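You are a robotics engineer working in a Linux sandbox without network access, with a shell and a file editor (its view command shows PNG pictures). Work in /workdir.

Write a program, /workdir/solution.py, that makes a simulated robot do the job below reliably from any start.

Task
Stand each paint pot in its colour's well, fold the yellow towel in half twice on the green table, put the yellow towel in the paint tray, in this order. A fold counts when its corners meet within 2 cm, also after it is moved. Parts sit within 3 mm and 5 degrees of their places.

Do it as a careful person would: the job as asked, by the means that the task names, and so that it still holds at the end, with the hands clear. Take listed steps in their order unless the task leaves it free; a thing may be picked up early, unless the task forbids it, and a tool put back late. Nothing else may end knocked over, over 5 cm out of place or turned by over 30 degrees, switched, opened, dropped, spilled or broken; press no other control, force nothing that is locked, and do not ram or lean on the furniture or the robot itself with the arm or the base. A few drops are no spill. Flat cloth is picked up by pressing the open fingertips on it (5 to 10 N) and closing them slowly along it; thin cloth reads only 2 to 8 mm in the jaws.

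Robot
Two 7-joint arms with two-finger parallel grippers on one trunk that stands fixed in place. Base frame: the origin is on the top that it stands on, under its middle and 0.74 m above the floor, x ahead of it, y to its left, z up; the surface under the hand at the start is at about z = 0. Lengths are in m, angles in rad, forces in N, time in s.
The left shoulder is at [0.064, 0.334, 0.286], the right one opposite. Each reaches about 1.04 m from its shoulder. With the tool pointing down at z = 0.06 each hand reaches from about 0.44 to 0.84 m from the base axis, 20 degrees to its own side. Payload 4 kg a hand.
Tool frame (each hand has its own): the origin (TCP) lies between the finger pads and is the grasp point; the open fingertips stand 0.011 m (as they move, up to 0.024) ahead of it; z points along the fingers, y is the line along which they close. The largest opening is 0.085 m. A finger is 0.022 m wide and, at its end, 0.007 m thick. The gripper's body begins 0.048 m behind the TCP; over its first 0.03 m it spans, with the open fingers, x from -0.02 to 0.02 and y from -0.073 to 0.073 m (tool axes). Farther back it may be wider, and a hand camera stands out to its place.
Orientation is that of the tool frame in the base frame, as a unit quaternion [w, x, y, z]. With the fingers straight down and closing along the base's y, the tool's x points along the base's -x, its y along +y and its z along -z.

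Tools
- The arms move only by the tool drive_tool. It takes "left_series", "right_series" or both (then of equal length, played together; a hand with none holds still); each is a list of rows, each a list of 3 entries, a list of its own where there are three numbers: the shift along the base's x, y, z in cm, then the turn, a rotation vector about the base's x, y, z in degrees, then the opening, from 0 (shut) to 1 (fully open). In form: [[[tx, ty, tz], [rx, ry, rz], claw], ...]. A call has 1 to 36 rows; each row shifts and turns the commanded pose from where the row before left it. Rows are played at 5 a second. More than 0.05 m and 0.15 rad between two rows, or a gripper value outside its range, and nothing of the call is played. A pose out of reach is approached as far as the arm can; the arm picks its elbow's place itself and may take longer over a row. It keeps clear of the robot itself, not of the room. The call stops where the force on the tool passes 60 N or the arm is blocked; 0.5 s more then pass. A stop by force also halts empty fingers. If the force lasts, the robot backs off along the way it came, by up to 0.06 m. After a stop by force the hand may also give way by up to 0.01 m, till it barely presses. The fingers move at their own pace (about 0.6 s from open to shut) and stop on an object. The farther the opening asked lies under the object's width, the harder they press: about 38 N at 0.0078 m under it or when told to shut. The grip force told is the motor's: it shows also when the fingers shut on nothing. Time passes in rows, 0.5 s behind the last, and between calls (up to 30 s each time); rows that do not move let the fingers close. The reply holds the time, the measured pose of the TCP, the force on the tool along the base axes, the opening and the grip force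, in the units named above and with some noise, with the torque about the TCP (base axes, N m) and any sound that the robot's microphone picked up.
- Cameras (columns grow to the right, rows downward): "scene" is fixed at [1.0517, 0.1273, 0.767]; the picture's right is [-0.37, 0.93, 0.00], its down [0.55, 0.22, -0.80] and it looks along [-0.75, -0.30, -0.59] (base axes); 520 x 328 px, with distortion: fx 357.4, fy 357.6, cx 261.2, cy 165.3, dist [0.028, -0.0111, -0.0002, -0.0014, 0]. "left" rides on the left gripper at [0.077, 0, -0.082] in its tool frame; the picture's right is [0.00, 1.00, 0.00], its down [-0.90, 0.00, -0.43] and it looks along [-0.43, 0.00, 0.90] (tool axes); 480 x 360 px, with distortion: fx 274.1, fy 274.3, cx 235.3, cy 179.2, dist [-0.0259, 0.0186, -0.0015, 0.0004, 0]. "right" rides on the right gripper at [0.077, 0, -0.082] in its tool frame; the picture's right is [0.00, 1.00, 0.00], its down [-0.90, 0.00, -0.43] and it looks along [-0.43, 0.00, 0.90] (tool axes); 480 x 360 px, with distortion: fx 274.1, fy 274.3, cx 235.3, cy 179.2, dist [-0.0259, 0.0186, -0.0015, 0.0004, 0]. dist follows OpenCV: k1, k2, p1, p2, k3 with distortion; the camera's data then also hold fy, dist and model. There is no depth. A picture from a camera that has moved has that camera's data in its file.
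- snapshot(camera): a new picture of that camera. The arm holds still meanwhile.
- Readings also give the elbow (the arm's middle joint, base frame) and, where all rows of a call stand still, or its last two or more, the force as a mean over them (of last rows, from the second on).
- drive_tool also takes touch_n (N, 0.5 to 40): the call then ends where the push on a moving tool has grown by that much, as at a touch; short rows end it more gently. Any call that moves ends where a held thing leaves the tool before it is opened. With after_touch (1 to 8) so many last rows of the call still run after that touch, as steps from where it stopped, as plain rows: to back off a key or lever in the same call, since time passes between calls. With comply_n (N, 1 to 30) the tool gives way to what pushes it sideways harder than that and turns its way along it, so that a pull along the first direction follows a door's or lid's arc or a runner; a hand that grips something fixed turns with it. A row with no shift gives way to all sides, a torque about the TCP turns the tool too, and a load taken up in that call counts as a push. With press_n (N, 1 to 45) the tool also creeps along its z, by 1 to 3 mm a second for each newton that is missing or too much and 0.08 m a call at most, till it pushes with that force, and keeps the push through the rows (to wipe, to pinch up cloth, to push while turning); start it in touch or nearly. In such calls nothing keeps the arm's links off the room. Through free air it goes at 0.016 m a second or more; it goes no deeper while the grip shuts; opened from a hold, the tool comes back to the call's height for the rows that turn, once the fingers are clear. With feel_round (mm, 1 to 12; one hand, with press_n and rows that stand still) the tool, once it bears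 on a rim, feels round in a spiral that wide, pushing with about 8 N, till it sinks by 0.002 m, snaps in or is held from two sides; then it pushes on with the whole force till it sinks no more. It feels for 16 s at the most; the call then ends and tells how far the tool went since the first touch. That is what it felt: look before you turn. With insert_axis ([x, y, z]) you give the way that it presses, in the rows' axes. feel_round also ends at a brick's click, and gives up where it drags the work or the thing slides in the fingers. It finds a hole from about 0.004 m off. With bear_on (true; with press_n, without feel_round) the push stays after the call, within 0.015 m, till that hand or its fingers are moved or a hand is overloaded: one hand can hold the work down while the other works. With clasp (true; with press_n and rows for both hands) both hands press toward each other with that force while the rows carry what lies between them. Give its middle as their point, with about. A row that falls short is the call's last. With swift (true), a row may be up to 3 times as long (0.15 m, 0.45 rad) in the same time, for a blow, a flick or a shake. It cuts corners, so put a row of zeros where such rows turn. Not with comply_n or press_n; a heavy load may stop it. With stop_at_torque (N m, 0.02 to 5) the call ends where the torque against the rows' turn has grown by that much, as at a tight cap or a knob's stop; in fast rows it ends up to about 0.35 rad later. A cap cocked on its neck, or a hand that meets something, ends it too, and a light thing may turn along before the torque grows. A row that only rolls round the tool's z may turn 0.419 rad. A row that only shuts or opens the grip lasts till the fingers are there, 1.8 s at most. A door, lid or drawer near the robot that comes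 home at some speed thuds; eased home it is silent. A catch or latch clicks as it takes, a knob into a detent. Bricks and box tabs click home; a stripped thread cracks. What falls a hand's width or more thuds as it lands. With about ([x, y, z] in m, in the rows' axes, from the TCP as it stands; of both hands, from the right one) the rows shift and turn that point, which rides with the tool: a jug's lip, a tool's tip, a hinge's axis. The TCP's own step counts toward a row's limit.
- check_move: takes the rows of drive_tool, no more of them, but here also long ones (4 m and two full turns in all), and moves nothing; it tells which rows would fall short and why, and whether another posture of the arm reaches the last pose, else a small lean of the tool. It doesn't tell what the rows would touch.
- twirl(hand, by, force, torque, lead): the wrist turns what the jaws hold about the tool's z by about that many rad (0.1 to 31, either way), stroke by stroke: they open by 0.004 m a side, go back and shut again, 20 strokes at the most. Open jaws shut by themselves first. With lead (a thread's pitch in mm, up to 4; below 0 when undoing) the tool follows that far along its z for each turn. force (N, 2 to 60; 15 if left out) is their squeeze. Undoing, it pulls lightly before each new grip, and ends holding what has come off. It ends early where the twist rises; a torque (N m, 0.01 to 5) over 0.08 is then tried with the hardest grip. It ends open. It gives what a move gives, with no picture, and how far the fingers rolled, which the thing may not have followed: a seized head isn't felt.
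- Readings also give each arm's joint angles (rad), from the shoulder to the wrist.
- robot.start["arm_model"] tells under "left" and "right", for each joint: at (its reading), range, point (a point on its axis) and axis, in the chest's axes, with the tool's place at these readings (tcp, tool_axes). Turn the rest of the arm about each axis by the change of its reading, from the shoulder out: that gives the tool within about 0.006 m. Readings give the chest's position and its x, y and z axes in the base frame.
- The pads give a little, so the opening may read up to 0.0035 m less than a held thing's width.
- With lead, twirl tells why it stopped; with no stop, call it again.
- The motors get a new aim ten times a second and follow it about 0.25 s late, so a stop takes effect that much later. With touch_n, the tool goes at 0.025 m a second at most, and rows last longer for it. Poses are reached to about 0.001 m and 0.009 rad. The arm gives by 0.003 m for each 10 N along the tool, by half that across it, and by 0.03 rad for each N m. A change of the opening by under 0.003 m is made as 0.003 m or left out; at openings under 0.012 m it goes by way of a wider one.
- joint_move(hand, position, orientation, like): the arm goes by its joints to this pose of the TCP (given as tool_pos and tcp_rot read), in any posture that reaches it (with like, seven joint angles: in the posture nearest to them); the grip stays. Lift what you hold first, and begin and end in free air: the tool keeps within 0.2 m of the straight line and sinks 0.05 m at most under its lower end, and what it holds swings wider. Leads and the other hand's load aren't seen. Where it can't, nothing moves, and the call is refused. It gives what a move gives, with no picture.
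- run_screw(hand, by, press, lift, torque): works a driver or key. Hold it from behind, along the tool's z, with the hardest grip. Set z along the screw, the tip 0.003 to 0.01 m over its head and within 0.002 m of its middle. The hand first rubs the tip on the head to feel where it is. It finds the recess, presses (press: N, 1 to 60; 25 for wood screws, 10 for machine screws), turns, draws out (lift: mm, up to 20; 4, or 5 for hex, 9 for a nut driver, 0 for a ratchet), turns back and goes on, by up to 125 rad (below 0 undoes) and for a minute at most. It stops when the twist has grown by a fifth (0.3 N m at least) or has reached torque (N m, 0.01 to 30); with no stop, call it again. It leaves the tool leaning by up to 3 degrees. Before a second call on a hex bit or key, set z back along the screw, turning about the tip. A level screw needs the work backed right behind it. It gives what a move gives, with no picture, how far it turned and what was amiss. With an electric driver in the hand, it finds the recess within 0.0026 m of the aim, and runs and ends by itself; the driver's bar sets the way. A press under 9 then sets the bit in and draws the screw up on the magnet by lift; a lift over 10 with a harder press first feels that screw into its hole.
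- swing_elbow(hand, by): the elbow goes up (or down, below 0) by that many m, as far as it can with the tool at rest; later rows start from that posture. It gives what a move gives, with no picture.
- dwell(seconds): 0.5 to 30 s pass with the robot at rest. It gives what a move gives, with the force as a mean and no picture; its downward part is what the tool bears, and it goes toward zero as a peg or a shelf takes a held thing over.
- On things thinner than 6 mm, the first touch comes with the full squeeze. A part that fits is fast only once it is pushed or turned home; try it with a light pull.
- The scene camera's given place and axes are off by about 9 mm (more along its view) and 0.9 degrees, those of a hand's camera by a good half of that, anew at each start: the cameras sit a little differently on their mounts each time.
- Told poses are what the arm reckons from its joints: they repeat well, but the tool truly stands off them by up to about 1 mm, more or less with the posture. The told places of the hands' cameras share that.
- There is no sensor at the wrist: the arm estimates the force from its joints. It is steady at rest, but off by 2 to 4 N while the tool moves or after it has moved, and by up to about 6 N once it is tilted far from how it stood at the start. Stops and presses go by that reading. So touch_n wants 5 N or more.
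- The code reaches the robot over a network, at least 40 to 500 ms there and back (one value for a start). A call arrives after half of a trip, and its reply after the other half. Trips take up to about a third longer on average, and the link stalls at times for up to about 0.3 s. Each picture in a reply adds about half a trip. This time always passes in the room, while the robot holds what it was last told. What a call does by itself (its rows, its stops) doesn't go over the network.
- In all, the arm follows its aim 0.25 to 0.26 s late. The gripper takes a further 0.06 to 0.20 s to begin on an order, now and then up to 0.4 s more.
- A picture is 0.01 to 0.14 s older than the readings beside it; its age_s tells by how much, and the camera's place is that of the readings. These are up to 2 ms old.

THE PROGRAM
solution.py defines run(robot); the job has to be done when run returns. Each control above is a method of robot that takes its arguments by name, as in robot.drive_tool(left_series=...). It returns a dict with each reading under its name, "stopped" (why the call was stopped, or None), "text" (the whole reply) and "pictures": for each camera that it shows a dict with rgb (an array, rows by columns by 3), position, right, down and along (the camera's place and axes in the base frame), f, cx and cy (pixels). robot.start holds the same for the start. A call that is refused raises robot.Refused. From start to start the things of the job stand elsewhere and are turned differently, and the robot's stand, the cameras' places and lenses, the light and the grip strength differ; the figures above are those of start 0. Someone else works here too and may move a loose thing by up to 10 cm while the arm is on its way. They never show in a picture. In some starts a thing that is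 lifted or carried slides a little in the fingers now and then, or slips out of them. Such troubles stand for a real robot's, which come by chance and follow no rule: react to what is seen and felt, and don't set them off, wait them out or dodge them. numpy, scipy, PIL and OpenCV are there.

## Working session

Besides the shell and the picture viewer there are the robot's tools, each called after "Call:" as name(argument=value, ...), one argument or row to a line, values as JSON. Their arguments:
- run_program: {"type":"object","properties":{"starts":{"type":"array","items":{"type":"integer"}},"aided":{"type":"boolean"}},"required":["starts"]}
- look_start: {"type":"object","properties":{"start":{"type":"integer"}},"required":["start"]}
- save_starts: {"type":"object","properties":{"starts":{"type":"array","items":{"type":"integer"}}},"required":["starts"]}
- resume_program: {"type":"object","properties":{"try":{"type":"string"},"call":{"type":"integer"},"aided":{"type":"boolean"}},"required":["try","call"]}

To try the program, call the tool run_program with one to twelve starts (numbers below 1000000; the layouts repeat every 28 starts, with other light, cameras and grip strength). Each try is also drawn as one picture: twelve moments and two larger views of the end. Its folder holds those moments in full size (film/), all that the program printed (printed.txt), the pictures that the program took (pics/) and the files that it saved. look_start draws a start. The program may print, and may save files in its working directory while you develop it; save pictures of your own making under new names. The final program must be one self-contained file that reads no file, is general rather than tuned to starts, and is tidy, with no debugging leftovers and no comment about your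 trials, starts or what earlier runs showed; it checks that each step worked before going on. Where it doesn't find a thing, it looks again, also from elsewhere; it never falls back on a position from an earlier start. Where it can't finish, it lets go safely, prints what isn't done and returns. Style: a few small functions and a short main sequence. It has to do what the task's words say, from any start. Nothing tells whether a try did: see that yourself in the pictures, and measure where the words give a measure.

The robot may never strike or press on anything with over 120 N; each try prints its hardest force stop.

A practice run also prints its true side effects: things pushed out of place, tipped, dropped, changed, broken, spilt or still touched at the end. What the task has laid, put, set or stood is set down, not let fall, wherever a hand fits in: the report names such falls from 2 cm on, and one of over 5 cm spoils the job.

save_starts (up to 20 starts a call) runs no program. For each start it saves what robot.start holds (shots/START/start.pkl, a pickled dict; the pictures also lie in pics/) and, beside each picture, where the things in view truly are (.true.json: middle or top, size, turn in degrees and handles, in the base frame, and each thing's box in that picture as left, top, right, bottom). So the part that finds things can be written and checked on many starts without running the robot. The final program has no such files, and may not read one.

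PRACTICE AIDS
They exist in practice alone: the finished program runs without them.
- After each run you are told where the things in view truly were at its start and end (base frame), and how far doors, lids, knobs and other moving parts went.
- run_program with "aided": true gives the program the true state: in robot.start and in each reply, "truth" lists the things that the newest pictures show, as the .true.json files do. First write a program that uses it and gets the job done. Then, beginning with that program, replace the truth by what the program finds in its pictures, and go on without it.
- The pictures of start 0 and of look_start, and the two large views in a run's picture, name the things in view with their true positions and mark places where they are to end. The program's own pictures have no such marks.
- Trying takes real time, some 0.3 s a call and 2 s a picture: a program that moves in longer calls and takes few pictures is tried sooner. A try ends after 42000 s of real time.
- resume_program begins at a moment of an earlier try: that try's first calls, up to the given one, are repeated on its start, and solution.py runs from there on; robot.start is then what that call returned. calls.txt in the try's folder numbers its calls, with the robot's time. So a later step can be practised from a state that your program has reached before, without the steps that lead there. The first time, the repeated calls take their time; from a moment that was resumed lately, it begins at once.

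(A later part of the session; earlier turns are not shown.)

```bash
cd /workdir; cat dev/p3_pots.py
```

```text
# ---------------------------------------------------------------- looking about

CAMERA, SIGHT = np.array([0.077, 0.0, -0.082]), np.array([-0.29, 0.0, 0.957])
BALL = unit(np.array([p for p in np.ndindex(3, 3, 3) if p != (1, 1, 1)]) - 1.0)


def view_pose(arms, hand, xy, height, twist=None):
    """The cost and pose for seeing xy from a height, with the last joint near twist; (inf, None) without one."""
    poses = np.array([pose_at(xy, 0, yaw, tilt) for yaw in range(0, 360, 15) for tilt in (0, 12, -12, 25, -25, 38, 50)])
    axes = tool_axes(poses)
    sight = axes @ SIGHT
    poses[:, :3] += sight * height / sight[:, 2:] - axes @ CAMERA
    if twist is None:
        twist = arms.twist(hand, arms.pose(hand))
    costs = np.abs(poses[:, 4]) / 12 + np.abs(arms.twist(hand, poses) - twist) / 60
    costs[arms.room(hand, poses, 1.0, other=arms.rest_pose(other_hand(hand))) < 0.006] = np.inf
    return (costs.min(), poses[np.argmin(costs)]) if np.isfinite(costs.min()) else (np.inf, None)


class Eyes:
    """Looks through the cameras and keeps what they have shown of the tray and the pots."""

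    def __init__(self, arms):
        self.arms = arms
        self.mounts = {camera: np.zeros(6) for camera in HANDS + ("scene",)}
        self.balance = {camera: (0, 0, 5) for camera in self.mounts}
        self.tray = self.palette = None
        self.pots, self.seated = {}, set()
        self.hand = HANDS[0]

    def robot_parts(self, camera):
        """Convex bodies for the parts of the robot that may stand in a camera's way."""
        arms, balls, fingers = self.arms, [TRUNK], []
        for hand in HANDS:
            pose, half = arms.pose(hand), arms.gap(hand) / 2
            own = arm_balls(hand, pose, arms.opening[hand], np.array(arms.reading[hand + "_elbow"]))
            balls.append(own[21:] if hand == camera else own)
            tip = finger_length(2 * half / FULL_GAP) + 0.001
            boxes = (0.012, [half - 0.0005, half + 0.011], [-0.02, tip]), (0.02, [half, 0.075], [-0.06, -0.012])
            fingers += [carried(pose, np.array([[x, side * y, z] for x in (-wide, wide) for y in ys for z in zs]))
                        for side in (1, -1) for wide, ys, zs in boxes]
        return fingers + [ball[:3] + ball[3] * BALL for ball in np.vstack(balls)]

    def picture(self, camera):
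        data = self.arms.robot.snapshot(camera=camera)["pictures"][camera]
        picture = Picture(data, self.mounts[camera], self.robot_parts(camera), self.balance[camera])
        self.balance[camera] = picture.balance
        return picture

    def look(self, xy, height, hands=HANDS, twist=None):
        """A hand camera's picture of a place, or None where no hand gets a view of it."""
        views = [(*view_pose(self.arms, hand, xy, height, twist), hand) for hand in hands]
        for _, pose, hand in sorted(views, key=lambda view: view[0] + (view[2] != self.hand)):
            if pose is not None and not self.arms.go(hand, pose, 1.0):
                self.hand = hand
                return self.picture(hand)
        return None

    def find_workplace(self):
        """Finds table and tray roughly in the scene camera's picture."""
        for attempt in range(3):
            picture = self.picture("scene")
            table_score, self.arms.table = find_table(picture)
            tray_score, self.tray = find_tray(picture, Rectangle(self.arms.table.middle, 0, [0.5, 0.5]),
                                              range(0, 360, 5), 0.006)
            self.note_towel(picture)
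            if table_score > 0.25 and tray_score > 0.35:
                return
            self.arms.rest(HANDS[attempt % 2])
        raise GiveUp("the green table with the paint tray was not found")

    def tray_in(self, picture):
        """The share of the tray's edges that a picture shows, and the place where they fit best."""
        fits = []
        for flip in (0, 180):
            _, tray = find_tray(picture, Rectangle(self.tray.middle, 0, [0.11, 0.11]),
                                self.tray.yaw + flip + np.arange(-12, 13, 1.5), 0.002)
            place, share, count = fit_edges(lambda numbers: [tray_edges(picture, numbers, self.seated)], tray.place(),
                                            np.array([0.01, 0.01, 3]), (5, 3))
            fits.append((share * (count > 90), place))
        return best_of(fits)

    def calibrate(self):
        """Measures the tray, the table's front edge and how the hand cameras sit, from views with the hands turned."""
        views = []
        for hand in sorted(HANDS, key=lambda hand: distance(SHOULDER[hand][:2], self.tray.middle)):
            for twist, along in ((0, 0.02), (-110, -0.04), (110, 0.09)):
                picture = self.look(self.tray.world([along, -0.06]), 0.33, [hand], twist)
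                share, place = (0, None) if picture is None else self.tray_in(picture)
                if picture is not None:
                    views.append((hand, picture))
                if share > 0.3:
                    self.tray = Rectangle(place[:2], place[2], TRAY_HALF)
        pictures = [picture for _, picture in views]

        def model(numbers):
            mounts = dict(zip(HANDS, numbers[3:].reshape(2, 6)))
            return [tray_edges(picture.remount(mounts[hand]), numbers[:3], self.seated) for hand, picture in views]

        spread = np.r_[0.01, 0.01, 2, np.tile([0.001, 0.001] + [0.0015] * 4, 2)]
        fits = [fit_edges(model, np.r_[self.tray.world(slip * (WELLS[1] - WELLS[0])), self.tray.yaw, np.zeros(12)],
                          spread, (10, 7, 5, 3, 2, 2)) for slip in (0, -1, 1)] if views else []
        share, numbers = best_of((share, numbers) for numbers, share, _ in fits)
        if share < 0.6:
            raise GiveUp("the hand cameras did not find the paint tray")
        model(numbers)
        self.tray = Rectangle(numbers[:2], numbers[2], TRAY_HALF)
        self.mounts.update(zip(HANDS, numbers[3:].reshape(2, 6)))
        if self.palette is None:
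            self.read_labels(pictures)
        self.measure_front_edge(pictures)

    def survey(self):
        """Finds table, tray and towel, and the pots that are in view meanwhile."""
        self.find_workplace()
        self.calibrate()
        heap = self.arms.things["towel"]
        picture = self.look(heap[:, :2].mean(0), 0.4) if len(heap) else None
        if picture is not None:
            self.note_towel(picture)
            self.note_pots(picture)

    def read_labels(self, pictures):
        points = raised(self.tray.world(LABELS[:, None] + [[-0.007, 0], [0, 0], [0.007, 0]]), TRAY_TOP)
        colours, seen = map(np.array, zip(*[picture.look_at(points) for picture in pictures]))
        if not seen.any((0, 2)).all():
            raise GiveUp("not all the wells' colours could be seen")
        self.palette = np.array([np.median(colours[:, k][seen[:, k]], 0) for k in range(len(WELLS))])

    def measure_front_edge(self, pictures):
        """Shifts and turns the table to where the green ends in these pictures."""
        table, ends = self.arms.table, []
        grid = np.mgrid[-0.5:0.5:0.01, -0.07:0.07:0.001].transpose(1, 2, 0)[..., ::-1] + [TABLE_HALF[0], 0]
        for picture in pictures:
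            colours, seen = picture.look_at(raised(table.world(grid), 0))
            green = is_green(colours) & seen
            last = np.maximum(grid.shape[1] - 1 - np.argmax(ndimage.binary_opening(green, np.ones((1, 6)))[:, ::-1], 1), 0)
            ends += [grid[row, k] for row, k in enumerate(last) if k < grid.shape[1] - 8 and seen[row, k:k + 8].all()]
        if len(ends) > 20:
            x, y = np.transpose(ends)
            slope, shift = least_squares(lambda line: line[0] * y + line[1] - x, [0, np.median(x)], loss="cauchy",
                                         f_scale=0.002).x
            self.arms.table = Rectangle(table.world([shift + 0.001 - TABLE_HALF[0], 0]),
                                        table.yaw - np.degrees(slope), TABLE_HALF)

    def follow_tray(self, picture):
        """Measures the tray anew in a close picture; False if it is no longer where it stood."""
        place, share, count = fit_edges(lambda numbers: [tray_edges(picture, numbers, self.seated)], self.tray.place(),
                                        np.array([0.004, 0.004, 0.3]), (9, 4, 2))
        found = share > 0.5 and count > 20
        if found:
            self.tray = Rectangle(place[:2], place[2], TRAY_HALF)
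            for number in self.seated:
                self.keep(number, self.well(number))
        return found

    def well(self, number):
        """A pot as it stands in its well."""
        return Pot(raised(self.tray.world(WELLS[number]), TRAY_FLOOR + POT_HEIGHT / 2))

    def note_towel(self, picture):
        """Keeps the hands off the heap that the towel lies in."""
        grid = self.arms.table.world(plan_grid(self.arms.table, 0.003))
        colours, seen = picture.look_at(raised(grid, 0.025))
        heap = largest_patch(ndimage.binary_closing(is_yellow(colours) & seen & (self.tray.depth(grid) < 0), iterations=4))
        depth = ndimage.distance_transform_edt(heap)[::8, ::8] * 0.003
        radii = np.minimum(0.02 + 0.7 * depth[depth > 0], 0.085)
        self.arms.things["towel"] = np.c_[raised(grid[::8, ::8][depth > 0], 0), radii]

    def masks(self, picture):
        """The pots' colours in a picture, without the label and the well that share each."""
        masks = pot_masks(picture, self.palette)
        for number, (label, well) in enumerate(zip(LABELS, WELLS)):
            shapes = [Rectangle(label, 0, LABEL_HALF + 0.002).corners()]
            if number not in self.seated:
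                shapes.append(well + (WELL_RADIUS + 0.002) * direction(np.arange(0, 360, 30)))
            for shape in shapes:
                masks[number][:, picture.shadow(raised(self.tray.world(shape), TRAY_TOP))] = False
        return masks

    def keep(self, number, pot):
        """Notes where a pot is, or with None that it is not known."""
        self.pots.pop(number, None), self.arms.things.pop(number, None)
        if pot is not None:
            self.pots[number], self.arms.things[number] = pot, pot.balls()

    def fallen(self):
        """The known pots that do not stand on the table."""
        return {number for number, pot in self.pots.items() if pot.axis[2] < 0.95 or self.tray.depth(pot.middle) > 0
                or pot.middle[2] > POT_HEIGHT / 2 + 0.006}

    def confirm(self, number, picture):
        """True if a close picture shows the standing pot, which is then measured in it with its neighbours."""
        if number in self.note_pots(picture):
            return True
        score, pot = fit_pot([(picture, self.masks(picture)[number])], upright, self.pots[number].middle[:2],
                             [0.004] * 2, 0.005)
        self.keep(number, pot)
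        return score > 0.35

    def check_seated(self, numbers, picture):
        """Counts these pots as seated where a picture shows them in their wells; True if all are."""
        self.seated.update(numbers)
        self.follow_tray(picture)
        masks = self.masks(picture)
        for number in numbers:
            well = self.well(number)
            score, pot = fit_pot([(picture, masks[number])], lambda shift: Pot(well.middle + raised(shift, 0)), [0, 0],
                                 [0.004] * 2, 0.004, POT_HEIGHT)
            self.keep(number, well)
            if score < 0.25 or distance(pot.middle, well.middle) > 0.003:
                self.seated.remove(number)
                self.keep(number, None)
        return self.seated.issuperset(numbers)

    def note_pots(self, picture):
        """Notes the pots that stand on the table in a picture; gives their numbers."""
        masks, found = self.masks(picture), []
        for number in set(range(len(WELLS))) - self.seated - self.fallen():
            score, pot = standing_pot(picture, masks[number], self.arms.table)
            if score > 0.45 and self.tray.depth(pot.middle) < 0:
                self.keep(number, pot)
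                found.append(number)
        return found

    def inspect(self, number, xy):
        """Measures a pot that may have fallen over near xy from two sides; None if it is not there."""
        first = self.look(xy, 0.24)
        if first is None or not colour_patches(first, self.masks(first)[number], self.arms.table):
            return None
        twist = self.arms.twist(self.hand, self.arms.pose(self.hand))
        second = self.look(xy, 0.24, [self.hand], twist - np.copysign(120, twist)) or first
        views = [(picture, self.masks(picture)[number]) for picture in (first, second)]
        patches = [colour_patches(*view, self.arms.table) for view in views]
        crossings = sorted((crossing(first.position, a, second.position, b) for a in patches[0] for b in patches[1]),
                           key=lambda pair: pair[0])
        score, pot = best_of(fallen_pot(views, middle) for miss, middle in crossings[:3]
                             if miss < 0.012 and -0.01 < middle[2] < 0.11)
        return pot if score > 0.35 else None

    def found_in_well(self, number):
        picture = self.look(self.well(number).middle[:2], 0.24)
        return picture is not None and self.check_seated([number], picture)

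    def search(self, number, near=None):
        """Looks for a pot near where it was, then where the scene camera shows its colour, then all over the table."""
        self.keep(number, None)
        if near is not None and not (self.tray.depth(near) > 0 and self.found_in_well(number)):
            self.keep(number, self.inspect(number, near))
        if number in self.pots:
            return
        scene, table = self.picture("scene"), self.arms.table
        hints = [middle[:2] for middle in colour_patches(scene, pot_masks(scene, self.palette)[number], table)
                 if self.tray.depth(middle) < 0.0]
        places = [table.world([x, y]) for y in (-0.45, -0.15, 0.15, 0.45) for x in (0.22, 0.0, -0.2)]
        suspects = []
        for xy in hints[:3] + sorted(places, key=lambda xy: 0 if near is None else distance(xy, near)):
            picture = self.look(xy, 0.34)
            if picture is not None:
                if number in self.note_pots(picture):
                    return
                masks = self.masks(picture)[number]
                suspects += [(overlap(picture, masks, Pot(middle)), middle[:2])
                             for middle in colour_patches(picture, masks, table)]
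        self.found_in_well(number)
        for _, xy in sorted(suspects, key=lambda suspect: -suspect[0])[:4]:
            if number not in self.pots:
                self.keep(number, self.inspect(number, xy))


# ---------------------------------------------------------------- the pots

POT_OPENING, POT_GRIP, CARRY_HEIGHT = 0.62, 0.3, 0.062
Move = namedtuple("Move", "cost hand take put target")


def holding_poses(pot, yaws):
    """Poses that hold a pot by its lid, and for each how far the hand leans against the pot's axis."""
    yaws, against = [grid.ravel() for grid in np.meshgrid(yaws, np.arange(-168, 181, 12))]
    tilts = wrap(against + np.degrees(np.arctan2(direction(yaws) @ pot.axis[:2], pot.axis[2])))
    poses = np.c_[np.tile(pot.rim(POT_HEIGHT - LID_HEIGHT / 2, 0, 0), (len(yaws), 1)), yaws, tilts, 0 * yaws]
    poses[:, :3] -= 0.01 * tool_axes(poses)[..., 2]
    lowest = pot.hull()[:, 2].min() + 0.004 + TIP * np.cos(np.radians(tilts)) + 0.011 * np.abs(np.sin(np.radians(tilts)))
    poses[:, 2] = np.maximum(poses[:, 2], lowest)
    return poses[np.abs(tilts) <= 61], against[np.abs(tilts) <= 61]


def holds(arms, number, pot, yaws=None):
    """The best way to hold a pot at a place, as (cost, pose), for each hand and lean against the pot's axis."""
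    if yaws is None:
        yaws = np.arange(0, 360, 15) if abs(pot.axis[2]) > 0.99 else heading(pot.axis) + np.array([0, 180])
    (poses, against), best = holding_poses(pot, yaws), {}
    for hand in HANDS:
        resting = arms.rest_pose(other_hand(hand))
        room = np.min([arms.room(hand, poses + [0, 0, rise, 0, 0, 0], POT_OPENING, [number], resting)
                       for rise in (0, 0.03, CARRY_HEIGHT)], 0)
        costs = (np.abs(poses[:, 4]) / 12 + 400 * np.maximum(0.012 - room, 0) + np.abs(arms.twist(hand, poses)) / 90
                 + distance(poses[:, :2], SHOULDER[hand][:2]))
        for k in sorted(np.flatnonzero(room > 0.001), key=lambda k: -costs[k]):
            best[hand, against[k]] = costs[k], poses[k]
    return best


def transfer(takes, puts, target):
    """The cheapest move that takes and puts with the same grip."""
    return min((Move(takes[key][0] + puts[key][0], key[0], takes[key][1], puts[key][1], target)
                for key in takes if key in puts), key=lambda move: move.cost, default=None)


def free_spots(arms, eyes, number):
    """Places on the table with room for a pot, the nearest to it first."""
    spots = arms.table.world(plan_grid(arms.table, 0.05).reshape(-1, 2))
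    others = np.vstack([TRUNK] + [balls for name, balls in arms.things.items() if name != number])
    clear = ball_gap(raised(raised(spots, 0.02), 0.02)[:, None], others) > 0.035
    spots = spots[clear & (arms.table.depth(spots) > 0.07) & (eyes.tray.depth(spots) < -0.06)]
    return spots[np.argsort(distance(spots, eyes.pots[number].middle[:2]))]


def plan_move(arms, eyes, number):
    """Into the well if one grip can do that, else upright to a handier spot, else laid so that it can be stood up."""
    pot, well = eyes.pots[number], eyes.well(number)
    takes, at_well = holds(arms, number, pot), holds(arms, number, well, eyes.tray.yaw + np.array([0, 180]))
    direct = transfer(takes, at_well, well) if pot.axis[2] > 0.9 else None
    if direct or not takes:
        return direct

    def by_way_of(stops, onward):
        ways = []
        for stop in stops:
            there = holds(arms, number, stop)
            first = transfer(takes, there, stop)
            second = first and transfer(there, onward(stop), None)
            if second:
                ways.append(first._replace(cost=first.cost + second.cost + 10 * distance(stop.middle, pot.middle)))
            if len(ways) == 8:
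                break
        return min(ways, key=lambda way: way.cost, default=None)

    spots = free_spots(arms, eyes, number)
    return by_way_of((upright(spot) for spot in spots), lambda stop: at_well) or by_way_of(
        (Pot(raised(spot, LID_RADIUS), axis) for spot in spots[:20] for axis in raised(direction(np.r_[:360:45]), 0)),
        lambda stop: holds(arms, number, upright(stop.middle[:2])))


def in_hand(pot, pose):
    axes = tool_axes(pose)
    return Pot((pot.middle - pose[:3]) @ axes, pot.axis @ axes)


def held_at(held, pose):
    axes = tool_axes(pose)
    return Pot(pose[:3] + axes @ held.middle, axes @ held.axis)


def pose_for(held, target, near):
    """The pose close to near that brings a held pot onto target."""
    turn = Rotation.align_vectors([target.axis], [held_at(held, near).axis])[0].as_matrix()
    pose = np.r_[near[:3], tool_angles(turn @ tool_axes(near), near[3])]
    pose[:3] += target.middle - held_at(held, pose).middle
    return pose


def measure_held(view, held, pose):
    """How the pot sits in the hand now; it may have slid or turned between the pads."""
    lid, down = held.rim(POT_HEIGHT - LID_HEIGHT / 2, 0, 0), -tool_axes(pose)[2]

    def slid(numbers):
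        turn = Rotation.from_rotvec([0, numbers[3], 0]).as_matrix()
        return held_at(Pot(lid + turn @ (held.middle - lid) + numbers[:3], turn @ held.axis), pose)

    score, pot = fit_pot([view], slid, np.zeros(4), [0.0007, 0.0007, 0.0007, 0.01], 0.002)
    other_score, other = best_of(fit_pot([view], slid, np.r_[drop * down, turn], [0.004, 0.001, 0.004, 0.15], 0.004)
                                 for drop in (0, 0.005, 0.01) for turn in (0, -0.25, 0.25))
    return in_hand(other if other_score > 1.2 * score else pot, pose)


def holding_pot(arms, hand):
    return 0.0275 < arms.gap(hand) < 0.038


def let_go(arms, hand):
    arms.load.pop(hand, None)
    arms.grip({hand: POT_OPENING})
    arms.move(hand, lifted(arms.pose(hand), CARRY_HEIGHT), step=0.03)


def reach_pot(arms, eyes, number):
    """Brings an open hand over a pot and makes sure that it is there; gives the planned move, or None."""
    for _ in range(4):
        if number not in eyes.pots:
            eyes.search(number)
        move = plan_move(arms, eyes, number) if number in eyes.pots.keys() - eyes.seated else None
        if move is None or arms.go(move.hand, lifted(move.take, CARRY_HEIGHT), POT_OPENING, 0.12):
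            return None
        expected, eyes.hand = eyes.pots[number].middle, move.hand
        if number in eyes.fallen():
            return move
        if not eyes.confirm(number, eyes.picture(move.hand)):
            eyes.search(number, expected[:2])
            continue
        shift = eyes.pots[number].middle - expected
        move.take[:3] += shift
        if np.linalg.norm(shift) < 0.015 and arms.room(move.hand, move.take, None, [number], False)[0] > -0.003:
            return move
    return None


def lower_pot(arms, hand, goal, height):
    """Lines the pot up at a height over goal and lowers it till it touches; True if it came all the way down."""
    arms.move(hand, lifted(goal, height + 0.02), lifted(goal, height + 0.001), step=0.03)
    arms.move(hand, lifted(goal, height))
    arms.move(hand, lifted(goal, -0.003), step=0.005, touch_n=10)
    return arms.pose(hand)[2] - goal[2] < 0.007


def put_pot(arms, eyes, number, move, held):
    """Carries the held pot to the move's target and sets it down; False if it is not there in the end."""
    hand, target = move.hand, move.target
    into_well = eyes.tray.depth(target.middle) > 0
    hovers = [lifted(move.put, CARRY_HEIGHT) + np.r_[aside * into_well * eyes.tray.axes[1], 0, 0, 0, 0]
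              for aside in (0.055, -0.055, 0)]
    hover = next((pose for pose in hovers if arms.room(hand, pose)[0] > 0), hovers[-1])
    for attempt in range(3):
        if arms.travel(hand, hover, lowest=hover[2]) or not holding_pot(arms, hand):
            return False
        picture = eyes.picture(hand)
        held = measure_held((picture, eyes.masks(picture)[number]), held, arms.pose(hand))
        picture.hide([held_at(held, arms.pose(hand)).hull(0.003)])
        if into_well:
            if not eyes.follow_tray(picture):
                return False
            target = eyes.well(number)
        goal = pose_for(held, target, move.put)
        down = lower_pot(arms, hand, goal, TRAY_TOP if into_well else 0.01)
        if into_well and attempt and not down and holding_pot(arms, hand):
            arms.play({hand: np.array([arms.pose(hand)] * 3)}, press_n=8, feel_round=3, insert_axis=[0, 0, -1])
            down = arms.pose(hand)[2] - goal[2] < 0.007
        if down and holding_pot(arms, hand):
            let_go(arms, hand)
            eyes.keep(number, target)
            if into_well:
                eyes.check_seated([number], eyes.picture(hand))
            elif number in eyes.fallen():
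                eyes.search(number, target.middle[:2])
            return number in eyes.seated or not into_well
    return False


def move_pot(arms, eyes, number):
    """Moves a pot one step towards its well; False if that did not work."""
    move = reach_pot(arms, eyes, number)
    if move is None:
        return False
    hand, pot = move.hand, eyes.pots[number]
    arms.move(hand, lifted(move.take, 0.03), step=0.02)
    arms.move(hand, move.take, step=0.005, touch_n=10)
    if distance(arms.pose(hand)[:3], move.take[:3]) < 0.006:
        arms.grip({hand: POT_GRIP})
    taken_at = arms.pose(hand)
    if holding_pot(arms, hand):
        held = in_hand(pot, taken_at)
        held.middle[1] = held.axis[1] = 0
        arms.load[hand] = held.balls()
        eyes.keep(number, None)
        if put_pot(arms, eyes, number, move, held):
            return True
    astray = holding_pot(arms, hand)
    if astray and not arms.travel(hand, lifted(taken_at, 0.03), lowest=taken_at[2] + CARRY_HEIGHT):
        lower_pot(arms, hand, taken_at, 0.01)
    let_go(arms, hand)
    near = arms.pose(hand)[:2]
    if astray:
        eyes.survey()
    eyes.search(number, near)
    return False


def fill_wells(arms, eyes):
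    """Stands every pot in its well, starting at the robot's end of the row."""
    effort = np.zeros(len(WELLS))
    while True:
        waiting = [number for number in range(len(WELLS)) if number not in eyes.seated]
        if not waiting:
            picture = eyes.look(eyes.tray.world([0, -0.08]), 0.36)
            if picture is None or eyes.check_seated(range(len(WELLS)), picture):
                return
            effort += 0.5
            continue
        number = min(waiting, key=lambda k: int(effort[k]))
        if effort[number] >= 4:
            raise GiveUp(f"{len(waiting)} of the pots could not be stood in their wells")
        effort[number] += 0.15 if move_pot(arms, eyes, number) else 0.5
```

```bash
cd /workdir; cat dev/p4_towel.py
```

```text
# ---------------------------------------------------------------- the towel: seeing and moving it

# Places on the bench are [u, v]: u runs outward from the table's front edge and v along it, to the robot's left.
# A hand leans outward about that edge and splays, away from the other hand, along it.

SIZES = np.array([[0.395, 0.295], [0.295, 0.1975], [0.1975, 0.1475]])
CELL, BENCH_DEPTH, LAYER = 0.002, 0.375, 0.001
OVERHANG, GRIP_DEPTH, LEAN, SPLAY = 0.022, 0.02, 27, 10
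PRESS_OPENING, PRESS_FORCE = 0.15, 7


class Mishap(Exception):
    """A step with the towel has gone wrong and may be tried anew."""


def towel_in(picture, points):
    """For a grid of points: which show the towel, which its white stripes, and which are in view."""
    colours, seen = picture.look_at(points)
    yellow = ndimage.binary_opening(is_yellow(colours) & seen)
    bright = seen & (colours[..., 0] > -0.14) & (colours[..., 2] > -0.25)
    towel = yellow | (bright & ndimage.maximum_filter(yellow, 19))
    return np.array([towel, towel & (colours[..., 1] < 0.3), seen])


class Outline:
    """The towel from above, as the bench's places that it covers."""

    def __init__(self, grid, towel, white):
        covered = largest_patch(towel)
        self.points, self.white = grid[covered], white[covered]
        self.share = len(self.points) * CELL ** 2 / SIZES[0].prod()

    def farthest(self, way):
        return self.points[np.argmax(self.points @ way)]

    def pin(self, way, inset=0.027):
        """A place for a fingertip just inside the farthest point."""
        point = self.farthest(way)
        return point + inset * unit(self.points[distance(self.points, point) < 0.05].mean(0) - point)

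    def is_corner(self, point):
        """False where the outline is too blunt for a corner that lies flat."""
        return np.sum(distance(self.points, point) < 0.02) * CELL ** 2 < 0.37 * np.pi * 0.02 ** 2

    def box(self, yaw=0):
        """The smallest rectangle round the towel, its x axis near yaw."""
        turn = cv2.minAreaRect(np.float32(self.points))[2]
        frame = Rectangle([0, 0], yaw + (turn - yaw + 45) % 90 - 45, [0, 0])
        low, high = frame.local(self.points).min(0), frame.local(self.points).max(0)
        return Rectangle(frame.world((low + high) / 2), wrap(frame.yaw), (high - low + CELL) / 2)

    def end(self, box):
        """The left and the right corner at the end of a box."""
        return np.array([self.farthest([1, SIDE[hand]] @ box.axes) for hand in HANDS])

    def overhang(self, v):
        return self.points[np.abs(self.points[:, 1] - v) < 0.008, 0].max(initial=-1) + CELL / 2

    def has_clean_hem(self, box):
        """True if the end of the box is a short side of the towel with nothing of it tucked away."""
        corners = self.end(box)
        hem = Rectangle(corners.mean(0), heading(corners[0] - corners[1]) - 90, [0, 0]).local(self.points)[:, 0]
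        plain = self.white[hem > -0.027].mean() < 0.1 and 2 * box.half[0] > SIZES[0, 0] - 0.008
        whole = plain or self.white[hem > -0.007].mean() > 0.5
        return (whole and all(map(self.is_corner, corners)) and hem.max() < 0.012
                and abs(distance(*corners) - SIZES[0, 1] + 0.003) < 0.011)

    def is_folded(self, folds, slack=0.016):
        """True if the towel fills a rectangle of the size that so many folds leave."""
        size = np.sort(2 * self.box().half)[::-1]
        return np.abs(size - SIZES[folds]).max() < slack and self.share * 2 ** folds > 0.92


class Bench:
    """The stretch of the table's front edge where both hands work on the towel."""

    def __init__(self, arms, eyes):
        self.arms, self.eyes = arms, eyes
        self.edge = Rectangle(arms.table.world([TABLE_HALF[0], 0]), arms.table.yaw, [0, 0])
        self.edge.middle = self.edge.world([0, -self.edge.middle[1] / self.edge.axes[1, 1]])
        self.edge.middle = self.edge.world([0, self.beside_tray(0.19)])
        rim = raised(eyes.tray.corners(), TRAY_TOP / 2)
        arms.things["tray"] = balls_along(rim, np.roll(rim, 1, 0), 18, 0.012).reshape(-1, 4)
        self.towel_v = self.edge.local(arms.things.pop("towel")).mean(0)[1]

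    def beside_tray(self, radius):
        """The v nearest to 0 that is this far from the tray."""
        side, sides = np.sign(self.arms.table.local(self.eyes.tray.middle)[1]), self.edge.local(self.eyes.tray.corners())
        return side * min((side * sides[:, 1]).min() - radius, 0)

    def poses(self, hand, tips, leans, splays, opening=0.0):
        """Poses with the fingertips' middle at [u, v, z] that close across the table's edge, the camera outside."""
        tips, yaw = np.asarray(tips, float), self.edge.yaw - 90 * SIDE[hand]
        leans, splays = np.broadcast_arrays(np.atleast_1d(leans), splays)
        turns = Rotation.from_rotvec(leans[:, None] * raised(self.edge.axes[1], 0), degrees=True).as_matrix()
        angles = tool_angles(turns @ tool_axes(np.outer(-splays, [0, 0, 0, 0, 1, 0]) + [0, 0, 0, yaw, 0, 0]), yaw)
        places = np.broadcast_to(raised(self.edge.world(tips[..., :2]), tips[..., 2]), angles.shape)
        return with_tips_at(np.c_[places, angles], opening)

    def stance(self, hand, tips, lean, splay, opening=0.0):
        """The lean and splay nearest to the given ones that the arm can take there."""
        changes = np.mgrid[-60:61:4, -40:41:4].reshape(2, -1).T
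        stances = changes[np.argsort(np.hypot(*changes.T))] + [lean, splay]
        room = self.arms.room(hand, self.poses(hand, tips, *stances.T, opening), opening, other=False)
        return stances[np.argmax(np.minimum(room, 0.004))]

    def pose(self, hand, tips, lean, splay=SPLAY):
        return self.poses(hand, tips, *self.stance(hand, tips, lean, splay))[0]

    def tips(self, hand):
        return np.r_[self.edge.local(self.arms.tips(hand)), self.arms.tips(hand)[2]]

    def go(self, goals, opening):
        """Takes both empty hands to their goals, together if there is room for that."""
        arms = self.arms
        paths = {hand: arms.route(hand, goal, 0.12) for hand, goal in goals.items()}
        if all(path is not None for path in paths.values()):
            count = max(map(len, paths.values()))
            paths = {hand: path[np.minimum(np.arange(count), len(path) - 1)] for hand, path in paths.items()}
            if arms.pair_room(paths) > 0 and not arms.play(paths, dict.fromkeys(HANDS, opening)):
                return
        for attempt in range(3):
            for hand in HANDS * (attempt == 2):
                arms.rest(hand)
            if not any([arms.travel(hand, goal, opening, 0.12) for hand, goal in goals.items()]):
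                return
        raise Mishap("the hands found no way to the towel")

    def move(self, stops, step=0.04, **options):
        """Moves both hands along straight lines."""
        paths = self.arms.straight(stops, step)
        stopped = "no room for the hands" if self.arms.pair_room(paths) < -0.02 else self.arms.play(paths, **options)
        if stopped:
            raise Mishap(stopped)

    def lead(self, *stops, step=0.04):
        """Leads the hands abreast, as far apart as they are, through stops of [u, v, z, lean]."""
        half = distance(*[self.tips(hand)[:2] for hand in HANDS]) / 2
        self.move({hand: [self.pose(hand, [u, v + SIDE[hand] * half, z], lean) for u, v, z, lean in stops]
                   for hand in HANDS}, step)

    def views(self, grid, z=0.002, hidden=()):
        views = [self.eyes.picture(hand) for hand in HANDS]
        for picture in views:
            picture.hide(hidden)
        return [towel_in(picture, raised(self.edge.world(grid), z)) for picture in views]

    def grid(self, v):
        return plan_grid(Rectangle([0, 0], 0, [0.3, 0.37]), CELL) + [-0.18, v]

    def look_down(self, v):
        self.go({hand: self.pose(hand, [-0.11, v + SIDE[hand] * 0.155, 0.27], 10, 0) for hand in HANDS}, 1.0)
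        for hand in HANDS:
            self.arms.untwist(hand)

    def survey(self):
        """The towel's outline, each half from the hand camera on its side."""
        tray = [np.vstack([raised(self.eyes.tray.corners(), z) for z in (0, TRAY_FLOOR + POT_HEIGHT)])]
        for _ in range(3):
            v, grid = self.towel_v, self.grid(self.towel_v)
            self.look_down(v)
            left, right = self.views(grid, hidden=tray)
            outline = Outline(grid, *np.where(left[2] & ((grid[..., 1] > v) | ~right[2]), left, right)[:2])
            if outline.share < 0.08:
                self.eyes.note_towel(self.eyes.picture("scene"))
                seen = self.edge.local(self.arms.things.pop("towel"))
            else:
                seen = outline.points
            if len(seen):
                self.towel_v = (seen[:, 1].min() + seen[:, 1].max()) / 2
            if outline.share >= 0.08 and abs(self.towel_v - v) < 0.085:
                return outline
        raise GiveUp("the towel was not found on the table")

    def stroke_poses(self, hand, stroke):
        """The ways for a hand to lead its fingertips through rows of [u, v, turn]."""
        arms, z = self.arms, 0.005 + finger_length(PRESS_OPENING) - TIP
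        ways = [np.array([arms.unwound(hand, arms.leaning(hand, raised(self.edge.world(row[:2]), z), yaw + row[2]))
                          for row in stroke]) for yaw in range(0, 360, 30)]
        return [poses for poses in ways if np.abs(np.diff(poses[:, 3])).max() < 90
                and arms.room(hand, poses, PRESS_OPENING, other=False).min() > 0]

    def slide(self, strokes):
        """Presses the left and the right fingertips on the towel and draws them along; False if they have no room."""
        arms, strokes = self.arms, np.array(strokes, float)
        counts = np.abs(np.diff(strokes, axis=1) / [0.09, 0.09, 15]).max((0, 2)).astype(int) + 1
        ways = [self.stroke_poses(hand, np.vstack([stroke[:1], *map(arms.line, stroke, stroke[1:], counts)]))
                for hand, stroke in zip(HANDS, strokes)]
        pairs = [(sum(abs(poses[0, 3] - arms.pose(hand)[3]) / 90 + np.abs(poses[:, 4:]).mean() / 5
                      for hand, poses in zip(HANDS, pair)) - 50 * min(room, 0.02), dict(zip(HANDS, pair)))
                 for pair in product(*ways) if (room := arms.room(HANDS[0], pair[0], PRESS_OPENING, other=pair[1]).min()) > 0]
        if not pairs:
            return False
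        paths = min(pairs, key=lambda pair: pair[0])[1]
        self.go({hand: at_height(path[0], 0.11) for hand, path in paths.items()}, PRESS_OPENING)
        self.move({hand: path[:1] for hand, path in paths.items()}, 0.025)
        arms.play({hand: np.array([arms.pose(hand)] * 3) for hand in HANDS}, press_n=PRESS_FORCE)
        rows = arms.straight({hand: path[1:] + (arms.pose(hand) - path[0]) * [0, 0, 1, 0, 0, 0]
                              for hand, path in paths.items()}, 0.025)
        for _ in range(3):
            if not arms.play(rows, press_n=PRESS_FORCE):
                break
            rows = arms.straight({hand: [at_height(path[-1], arms.pose(hand)[2])] for hand, path in paths.items()}, 0.025)
        self.lift_off(0)
        self.towel_v = strokes[:, -1, 1].mean()
        return True

    def lift_off(self, way):
        """Raises the hands from the towel, slanting outward (way 1) or inward (-1)."""
        step = np.r_[0.035 * way * self.edge.axes[0], 0.035, 0, 0, 0]
        stops = {hand: self.arms.pose(hand) + step for hand in HANDS}
        for _ in range(3):
            if not self.arms.play(self.arms.straight({hand: [stop, at_height(stop, max(stop[2] + 0.02, 0.1))]
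                                                      for hand, stop in stops.items()}, 0.025)):
                break

    def shift(self, box, places):
        """Slides the towel as a whole, from its box through places of [u, v, yaw] for that box."""
        places, (length, width) = np.array([box.place(), *places]), box.half - [0.05, 0.02]
        ahead, aside = min(length, 0.078), min(width, 0.078)
        for left, right in (([length - 0.025, width], [length - 0.025, -width]), ([0, width], [0, -width]),
                            ([-ahead, aside], [ahead, -aside]), ([ahead, aside], [-ahead, -aside])):
            strokes = np.array([[np.r_[Rectangle(place[:2], place[2], box.half).world(pin), place[2] - box.yaw]
                                 for place in places] for pin in (left, right)])
            abreast = np.abs(heading(strokes[0] - strokes[1]) - 90).max() < 62
            if abreast and strokes[..., 0].max() < -0.018 and self.slide(strokes):
                return
        raise Mishap("the hands have no room to slide the towel")

    def scoop_rows(self, hand, v, overhang, layers):
        """Poses and openings that take the outer finger down past the hem, in under it and up, and then shut."""
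        lean, splay = self.stance(hand, [overhang - 0.025, v, 0.085], LEAN, SPLAY, 1.0)
        outward, droop = direction(-lean), 0.003 * (overhang / 0.022) ** 2
        top = layers * LAYER + 0.004 + 0.011 * abs(np.sin(np.radians(splay)))
        low = max(-droop - 0.018 * outward[0], top + 0.003 + FULL_GAP * outward[1])
        under = max(overhang - 0.004 + (low + droop) * np.tan(np.radians(lean)), 0.005)
        rows = [(overhang + 0.01, 0.05, 1), (overhang + 0.01, low, 1), (under, low, 1), (0.005, top, 1)]
        rows += [(0.005, top, opening) for opening in np.linspace(1, 0, 10)[1:]]
        middles = [(np.array([u, z]) - opening * FULL_GAP / 2 * outward, opening) for u, z, opening in rows]
        return np.array([self.arms.unwound(hand, self.poses(hand, [u, v, z], lean, splay, opening)[0])
                         for (u, z), opening in middles])

    def scoop(self, outline, inset, layers):
        """Grips the side of the towel that hangs over the table's edge, this far in from its corners."""
        places = outline.end(outline.box())[:, 1] + [-inset, inset]
        rows = {hand: self.scoop_rows(hand, v, outline.overhang(v), layers) for hand, v in zip(HANDS, places)}
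        self.go({hand: poses[0] for hand, poses in rows.items()}, 1.0)
        self.move({hand: poses[1:2] for hand, poses in rows.items()}, 0.025)
        self.move({hand: poses[2:4] for hand, poses in rows.items()}, 0.007)
        openings = np.r_[np.linspace(1, 0, 10)[1:], 0, 0, 0]
        self.arms.play({hand: np.vstack([poses[3:], poses[-1], poses[-1]]) for hand, poses in rows.items()},
                       dict.fromkeys(HANDS, openings))
        self.check_grip()

    def holding(self):
        return [self.arms.opening[hand] == 0 and 0.0008 < self.arms.gap(hand) < 0.016 for hand in HANDS]

    def check_grip(self):
        if not all(self.holding()):
            raise Mishap("the towel is not in both hands")

    def release(self, way):
        """Lets go so that the gripped hem falls outward (way 1) or inward (-1)."""
        self.arms.play({hand: np.array([lifted(self.arms.pose(hand), 0.002)] * 2) for hand in HANDS},
                       dict.fromkeys(HANDS, 0.3))
        self.lift_off(way)

    def put_down(self):
        """Lays whatever the hands still hold on the bench."""
        if any(self.holding()) and min(self.tips(hand)[2] for hand in HANDS) > 0.02:
            for stop in [(-0.16, 0, max(self.tips(HANDS[0])[2], 0.25), 0), (-0.25, 0, 0.025, 0)] * 2:
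                with suppress(Mishap):
                    self.lead(stop)
            self.towel_v = 0
        self.release(0)

    def corners_ahead(self, way):
        """The corners that lie on the table ahead of the hands, and whether they lie flat."""
        grid, corners, flat = self.grid(0), [], True
        for hand, (towel, white, _) in zip(HANDS, self.views(grid)):
            outline = Outline(grid, towel & (way * (grid[..., 0] - self.tips(hand)[0]) > 0.015), white)
            if outline.share < 0.003:
                raise Mishap("the towel's lower half is not where it should be")
            corners.append(outline.farthest([way, SIDE[hand]]) + np.array([way, SIDE[hand]]) * CELL)
            flat &= outline.is_corner(corners[-1] - np.array([way, SIDE[hand]]) * CELL)
        return np.array(corners), flat

    def lay_on(self, corners, way, layers):
        """Brings the held corners onto these and lets go."""
        half = distance(*[self.tips(hand)[:2] for hand in HANDS]) / 2
        hem = Rectangle(corners.mean(0), heading(corners[0] - corners[1]) - 90, [0, 0])
        self.move({hand: [self.pose(hand, np.r_[hem.world([-way * GRIP_DEPTH, SIDE[hand] * half]), 0.009 + layers * LAYER],
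                                    way * LEAN)] for hand in HANDS}, 0.015)
        self.check_grip()
        self.release(way)


# ---------------------------------------------------------------- the towel: spreading, folding and putting away

def pull_apart(bench, outline, way):
    """Draws two opposite ends of the towel as far apart as its diagonal is long."""
    corners = np.array([[-way * 0.125, 0.178], [way * 0.125, -0.178]])
    goals = corners + [-0.165, bench.beside_tray(0.255)]
    for scatter in np.arange(12) * 5:
        pins = [outline.pin(direction(heading(corner) + bench.arms.random.normal(0, scatter))) for corner in corners]
        if bench.slide(raised(np.stack([pins, goals], 1), 0)):
            return


def draw_over_edge(bench, outline):
    """Pushes the towel by its rear corners till it hangs from the table's edge, and draws it back up."""
    ahead = max(np.ptp(outline.points[:, 0]) - 0.33, 0)
    for scatter in np.arange(12) * 5:
        pins = np.array([outline.pin(direction(135 * SIDE[hand] + bench.arms.random.normal(0, scatter))) for hand in HANDS])
        pins += ahead * unit(outline.points.mean(0) - pins)
        sides = bench.beside_tray(0.255) + np.clip(distance(*pins) / 2 + 0.008, 0.08, 0.182) * np.array([1, -1])
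        if bench.slide([[[*pin, 0], [-0.024, v, 0], [-0.29, v, 0]] for pin, v in zip(pins, sides)]):
            return


def short_ends(outline):
    """The boxes that end at the towel's short sides, a clean and then a whiter hem first."""
    box = max((outline.box(yaw) for yaw in (0, 90)), key=lambda box: box.half[0])
    return sorted((box, outline.box(box.yaw + 180)), key=lambda end: (
        not outline.has_clean_hem(end), -outline.white[end.local(outline.points)[:, 0] > end.half[0] - 0.012].mean()))


def spread(bench):
    """Spreads the towel till it lies open; gives its outline."""
    for passes in range(7):
        outline = bench.survey()
        if outline.share > 0.85 and (passes > 2 or outline.share > 0.92 and outline.has_clean_hem(short_ends(outline)[0])):
            return outline
        pull_apart(bench, outline, (-1) ** passes)
        draw_over_edge(bench, bench.survey())
    raise Mishap("the towel does not spread")


def bring_to_edge(bench, outline, yaw, overhang=OVERHANG, beyond=0.0):
    """Slides the towel's side that faces yaw just over the table's edge, at first beyond that; gives the outline."""
    for _ in range(6):
        box = outline.box(yaw)
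        corners = outline.end(box)
        if not beyond and abs(corners[:, 1].mean()) < 0.02 and all(
                abs(outline.overhang(v) - overhang) < 0.005 for v in corners[:, 1] + [-0.025, 0.025]):
            return outline
        if abs(box.yaw) < 20:
            front = np.array([[outline.overhang(v), v] for v in corners[:, 1] + [-0.025, 0.025]])
            box = Rectangle(box.middle, heading(front[0] - front[1]) - 90, box.half)
            length, places = box.local(front)[0, 0], []
        else:
            length, radius = box.half[0], np.linalg.norm(box.half)
            spot = [-min(radius, BENCH_DEPTH - radius), bench.beside_tray(radius + 0.01)]
            places = [[*spot, box.yaw - np.clip(box.yaw, -105, 105) * part] for part in np.linspace(0, 1, 8)]
        yaw = places[-1][2] if places else 0
        if abs(yaw) < 1:
            places += [[overhang + more - length, 0, 0] for more in ([beyond, 0] if beyond else [0])]
            beyond = 0
        bench.shift(box, places)
        outline = bench.survey()
    raise Mishap("the towel does not come to the table's edge")


def first_fold(bench):
    """Takes the towel by a short side, lets it hang, draws it back onto the table and folds it forward."""
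    outline = spread(bench)
    for yaw, beyond in ((short_ends(outline)[0].yaw, 0.07), (0, 0.14), (180, 0.07), (0, 0.14)):
        outline = bring_to_edge(bench, outline, yaw, beyond=beyond)
        if outline.has_clean_hem(outline.box()):
            break
    else:
        raise Mishap("neither short side of the towel lies flat")
    bench.scoop(outline, 0.03, 1)
    free = SIZES[0, 0] - GRIP_DEPTH
    bench.lead((0, 0, 0.05, LEAN / 2))
    for _ in range(3):
        bench.lead((-0.03, 0, 0.7 * free, 0), (0, 0, free + 0.01, 0), (0.035, 0, free, 0), (0.035, 0, free - 0.06, 0))
        bench.lead((-0.12, 0, 0.26, 0), (-0.29, 0, 0.19, 10), (-0.27, 0, 0.145, 10), (-0.19, 0, 0.13, 10),
                   (-0.125, 0, 0.085, 10))
        corners, flat = bench.corners_ahead(1)
        if flat:
            break
    bench.lay_on(corners, 1, 1)


def second_fold(bench):
    """Turns the towel so that its hems lie to the left, and folds the side at the table's edge backward."""
    bench.scoop(bring_to_edge(bench, bench.survey(), -90), 0.015, 2)
    bench.lead((0.01, 0, 0.04, LEAN), (0.03, 0, 0.11, 10), (-0.03, 0, 0.115, 0), (-0.095, 0, 0.08, 0), step=0.025)
    bench.lay_on(bench.corners_ahead(-1)[0], -1, 2)


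def into_tray(bench):
    """Turns the hems to the table's edge, carries the towel by them and lays it along the tray."""
    bench.scoop(bring_to_edge(bench, bench.survey(), 90, OVERHANG + 0.004), 0.015, 4)
    (u, v), free, half = bench.edge.local(bench.eyes.tray.world([0, 0.02])), SIZES[2, 0] - GRIP_DEPTH, SIZES[2, 1] / 2

    def laying(way):
        start = u + way * (SIZES[2, 0] / 2 - GRIP_DEPTH) - way * free
        return [(start + way * along, v, z, way * lean) for along, z, lean in (
            (-0.02, 0.27, 0), (-0.02, free + 0.03, 0), (0.04, free - 0.02, 0), (0.125, 0.07, 15), (free, 0.018, LEAN))]

    def strain(way):
        return sum(distance(bench.stance(hand, [u, v + SIDE[hand] * half, z], lean, SPLAY), [lean, SPLAY])
                   for hand in HANDS for u, v, z, lean in laying(way))

    way = min((1, -1), key=strain)
    bench.lead((0, 0, 0.05, LEAN / 2), (-0.04, 0, 0.15, 0), (-0.08, 0, 0.27, 0), laying(way)[0], step=0.03)
    bench.check_grip()
    bench.lead(*laying(way)[1:], step=0.025)
    bench.release(way)
```

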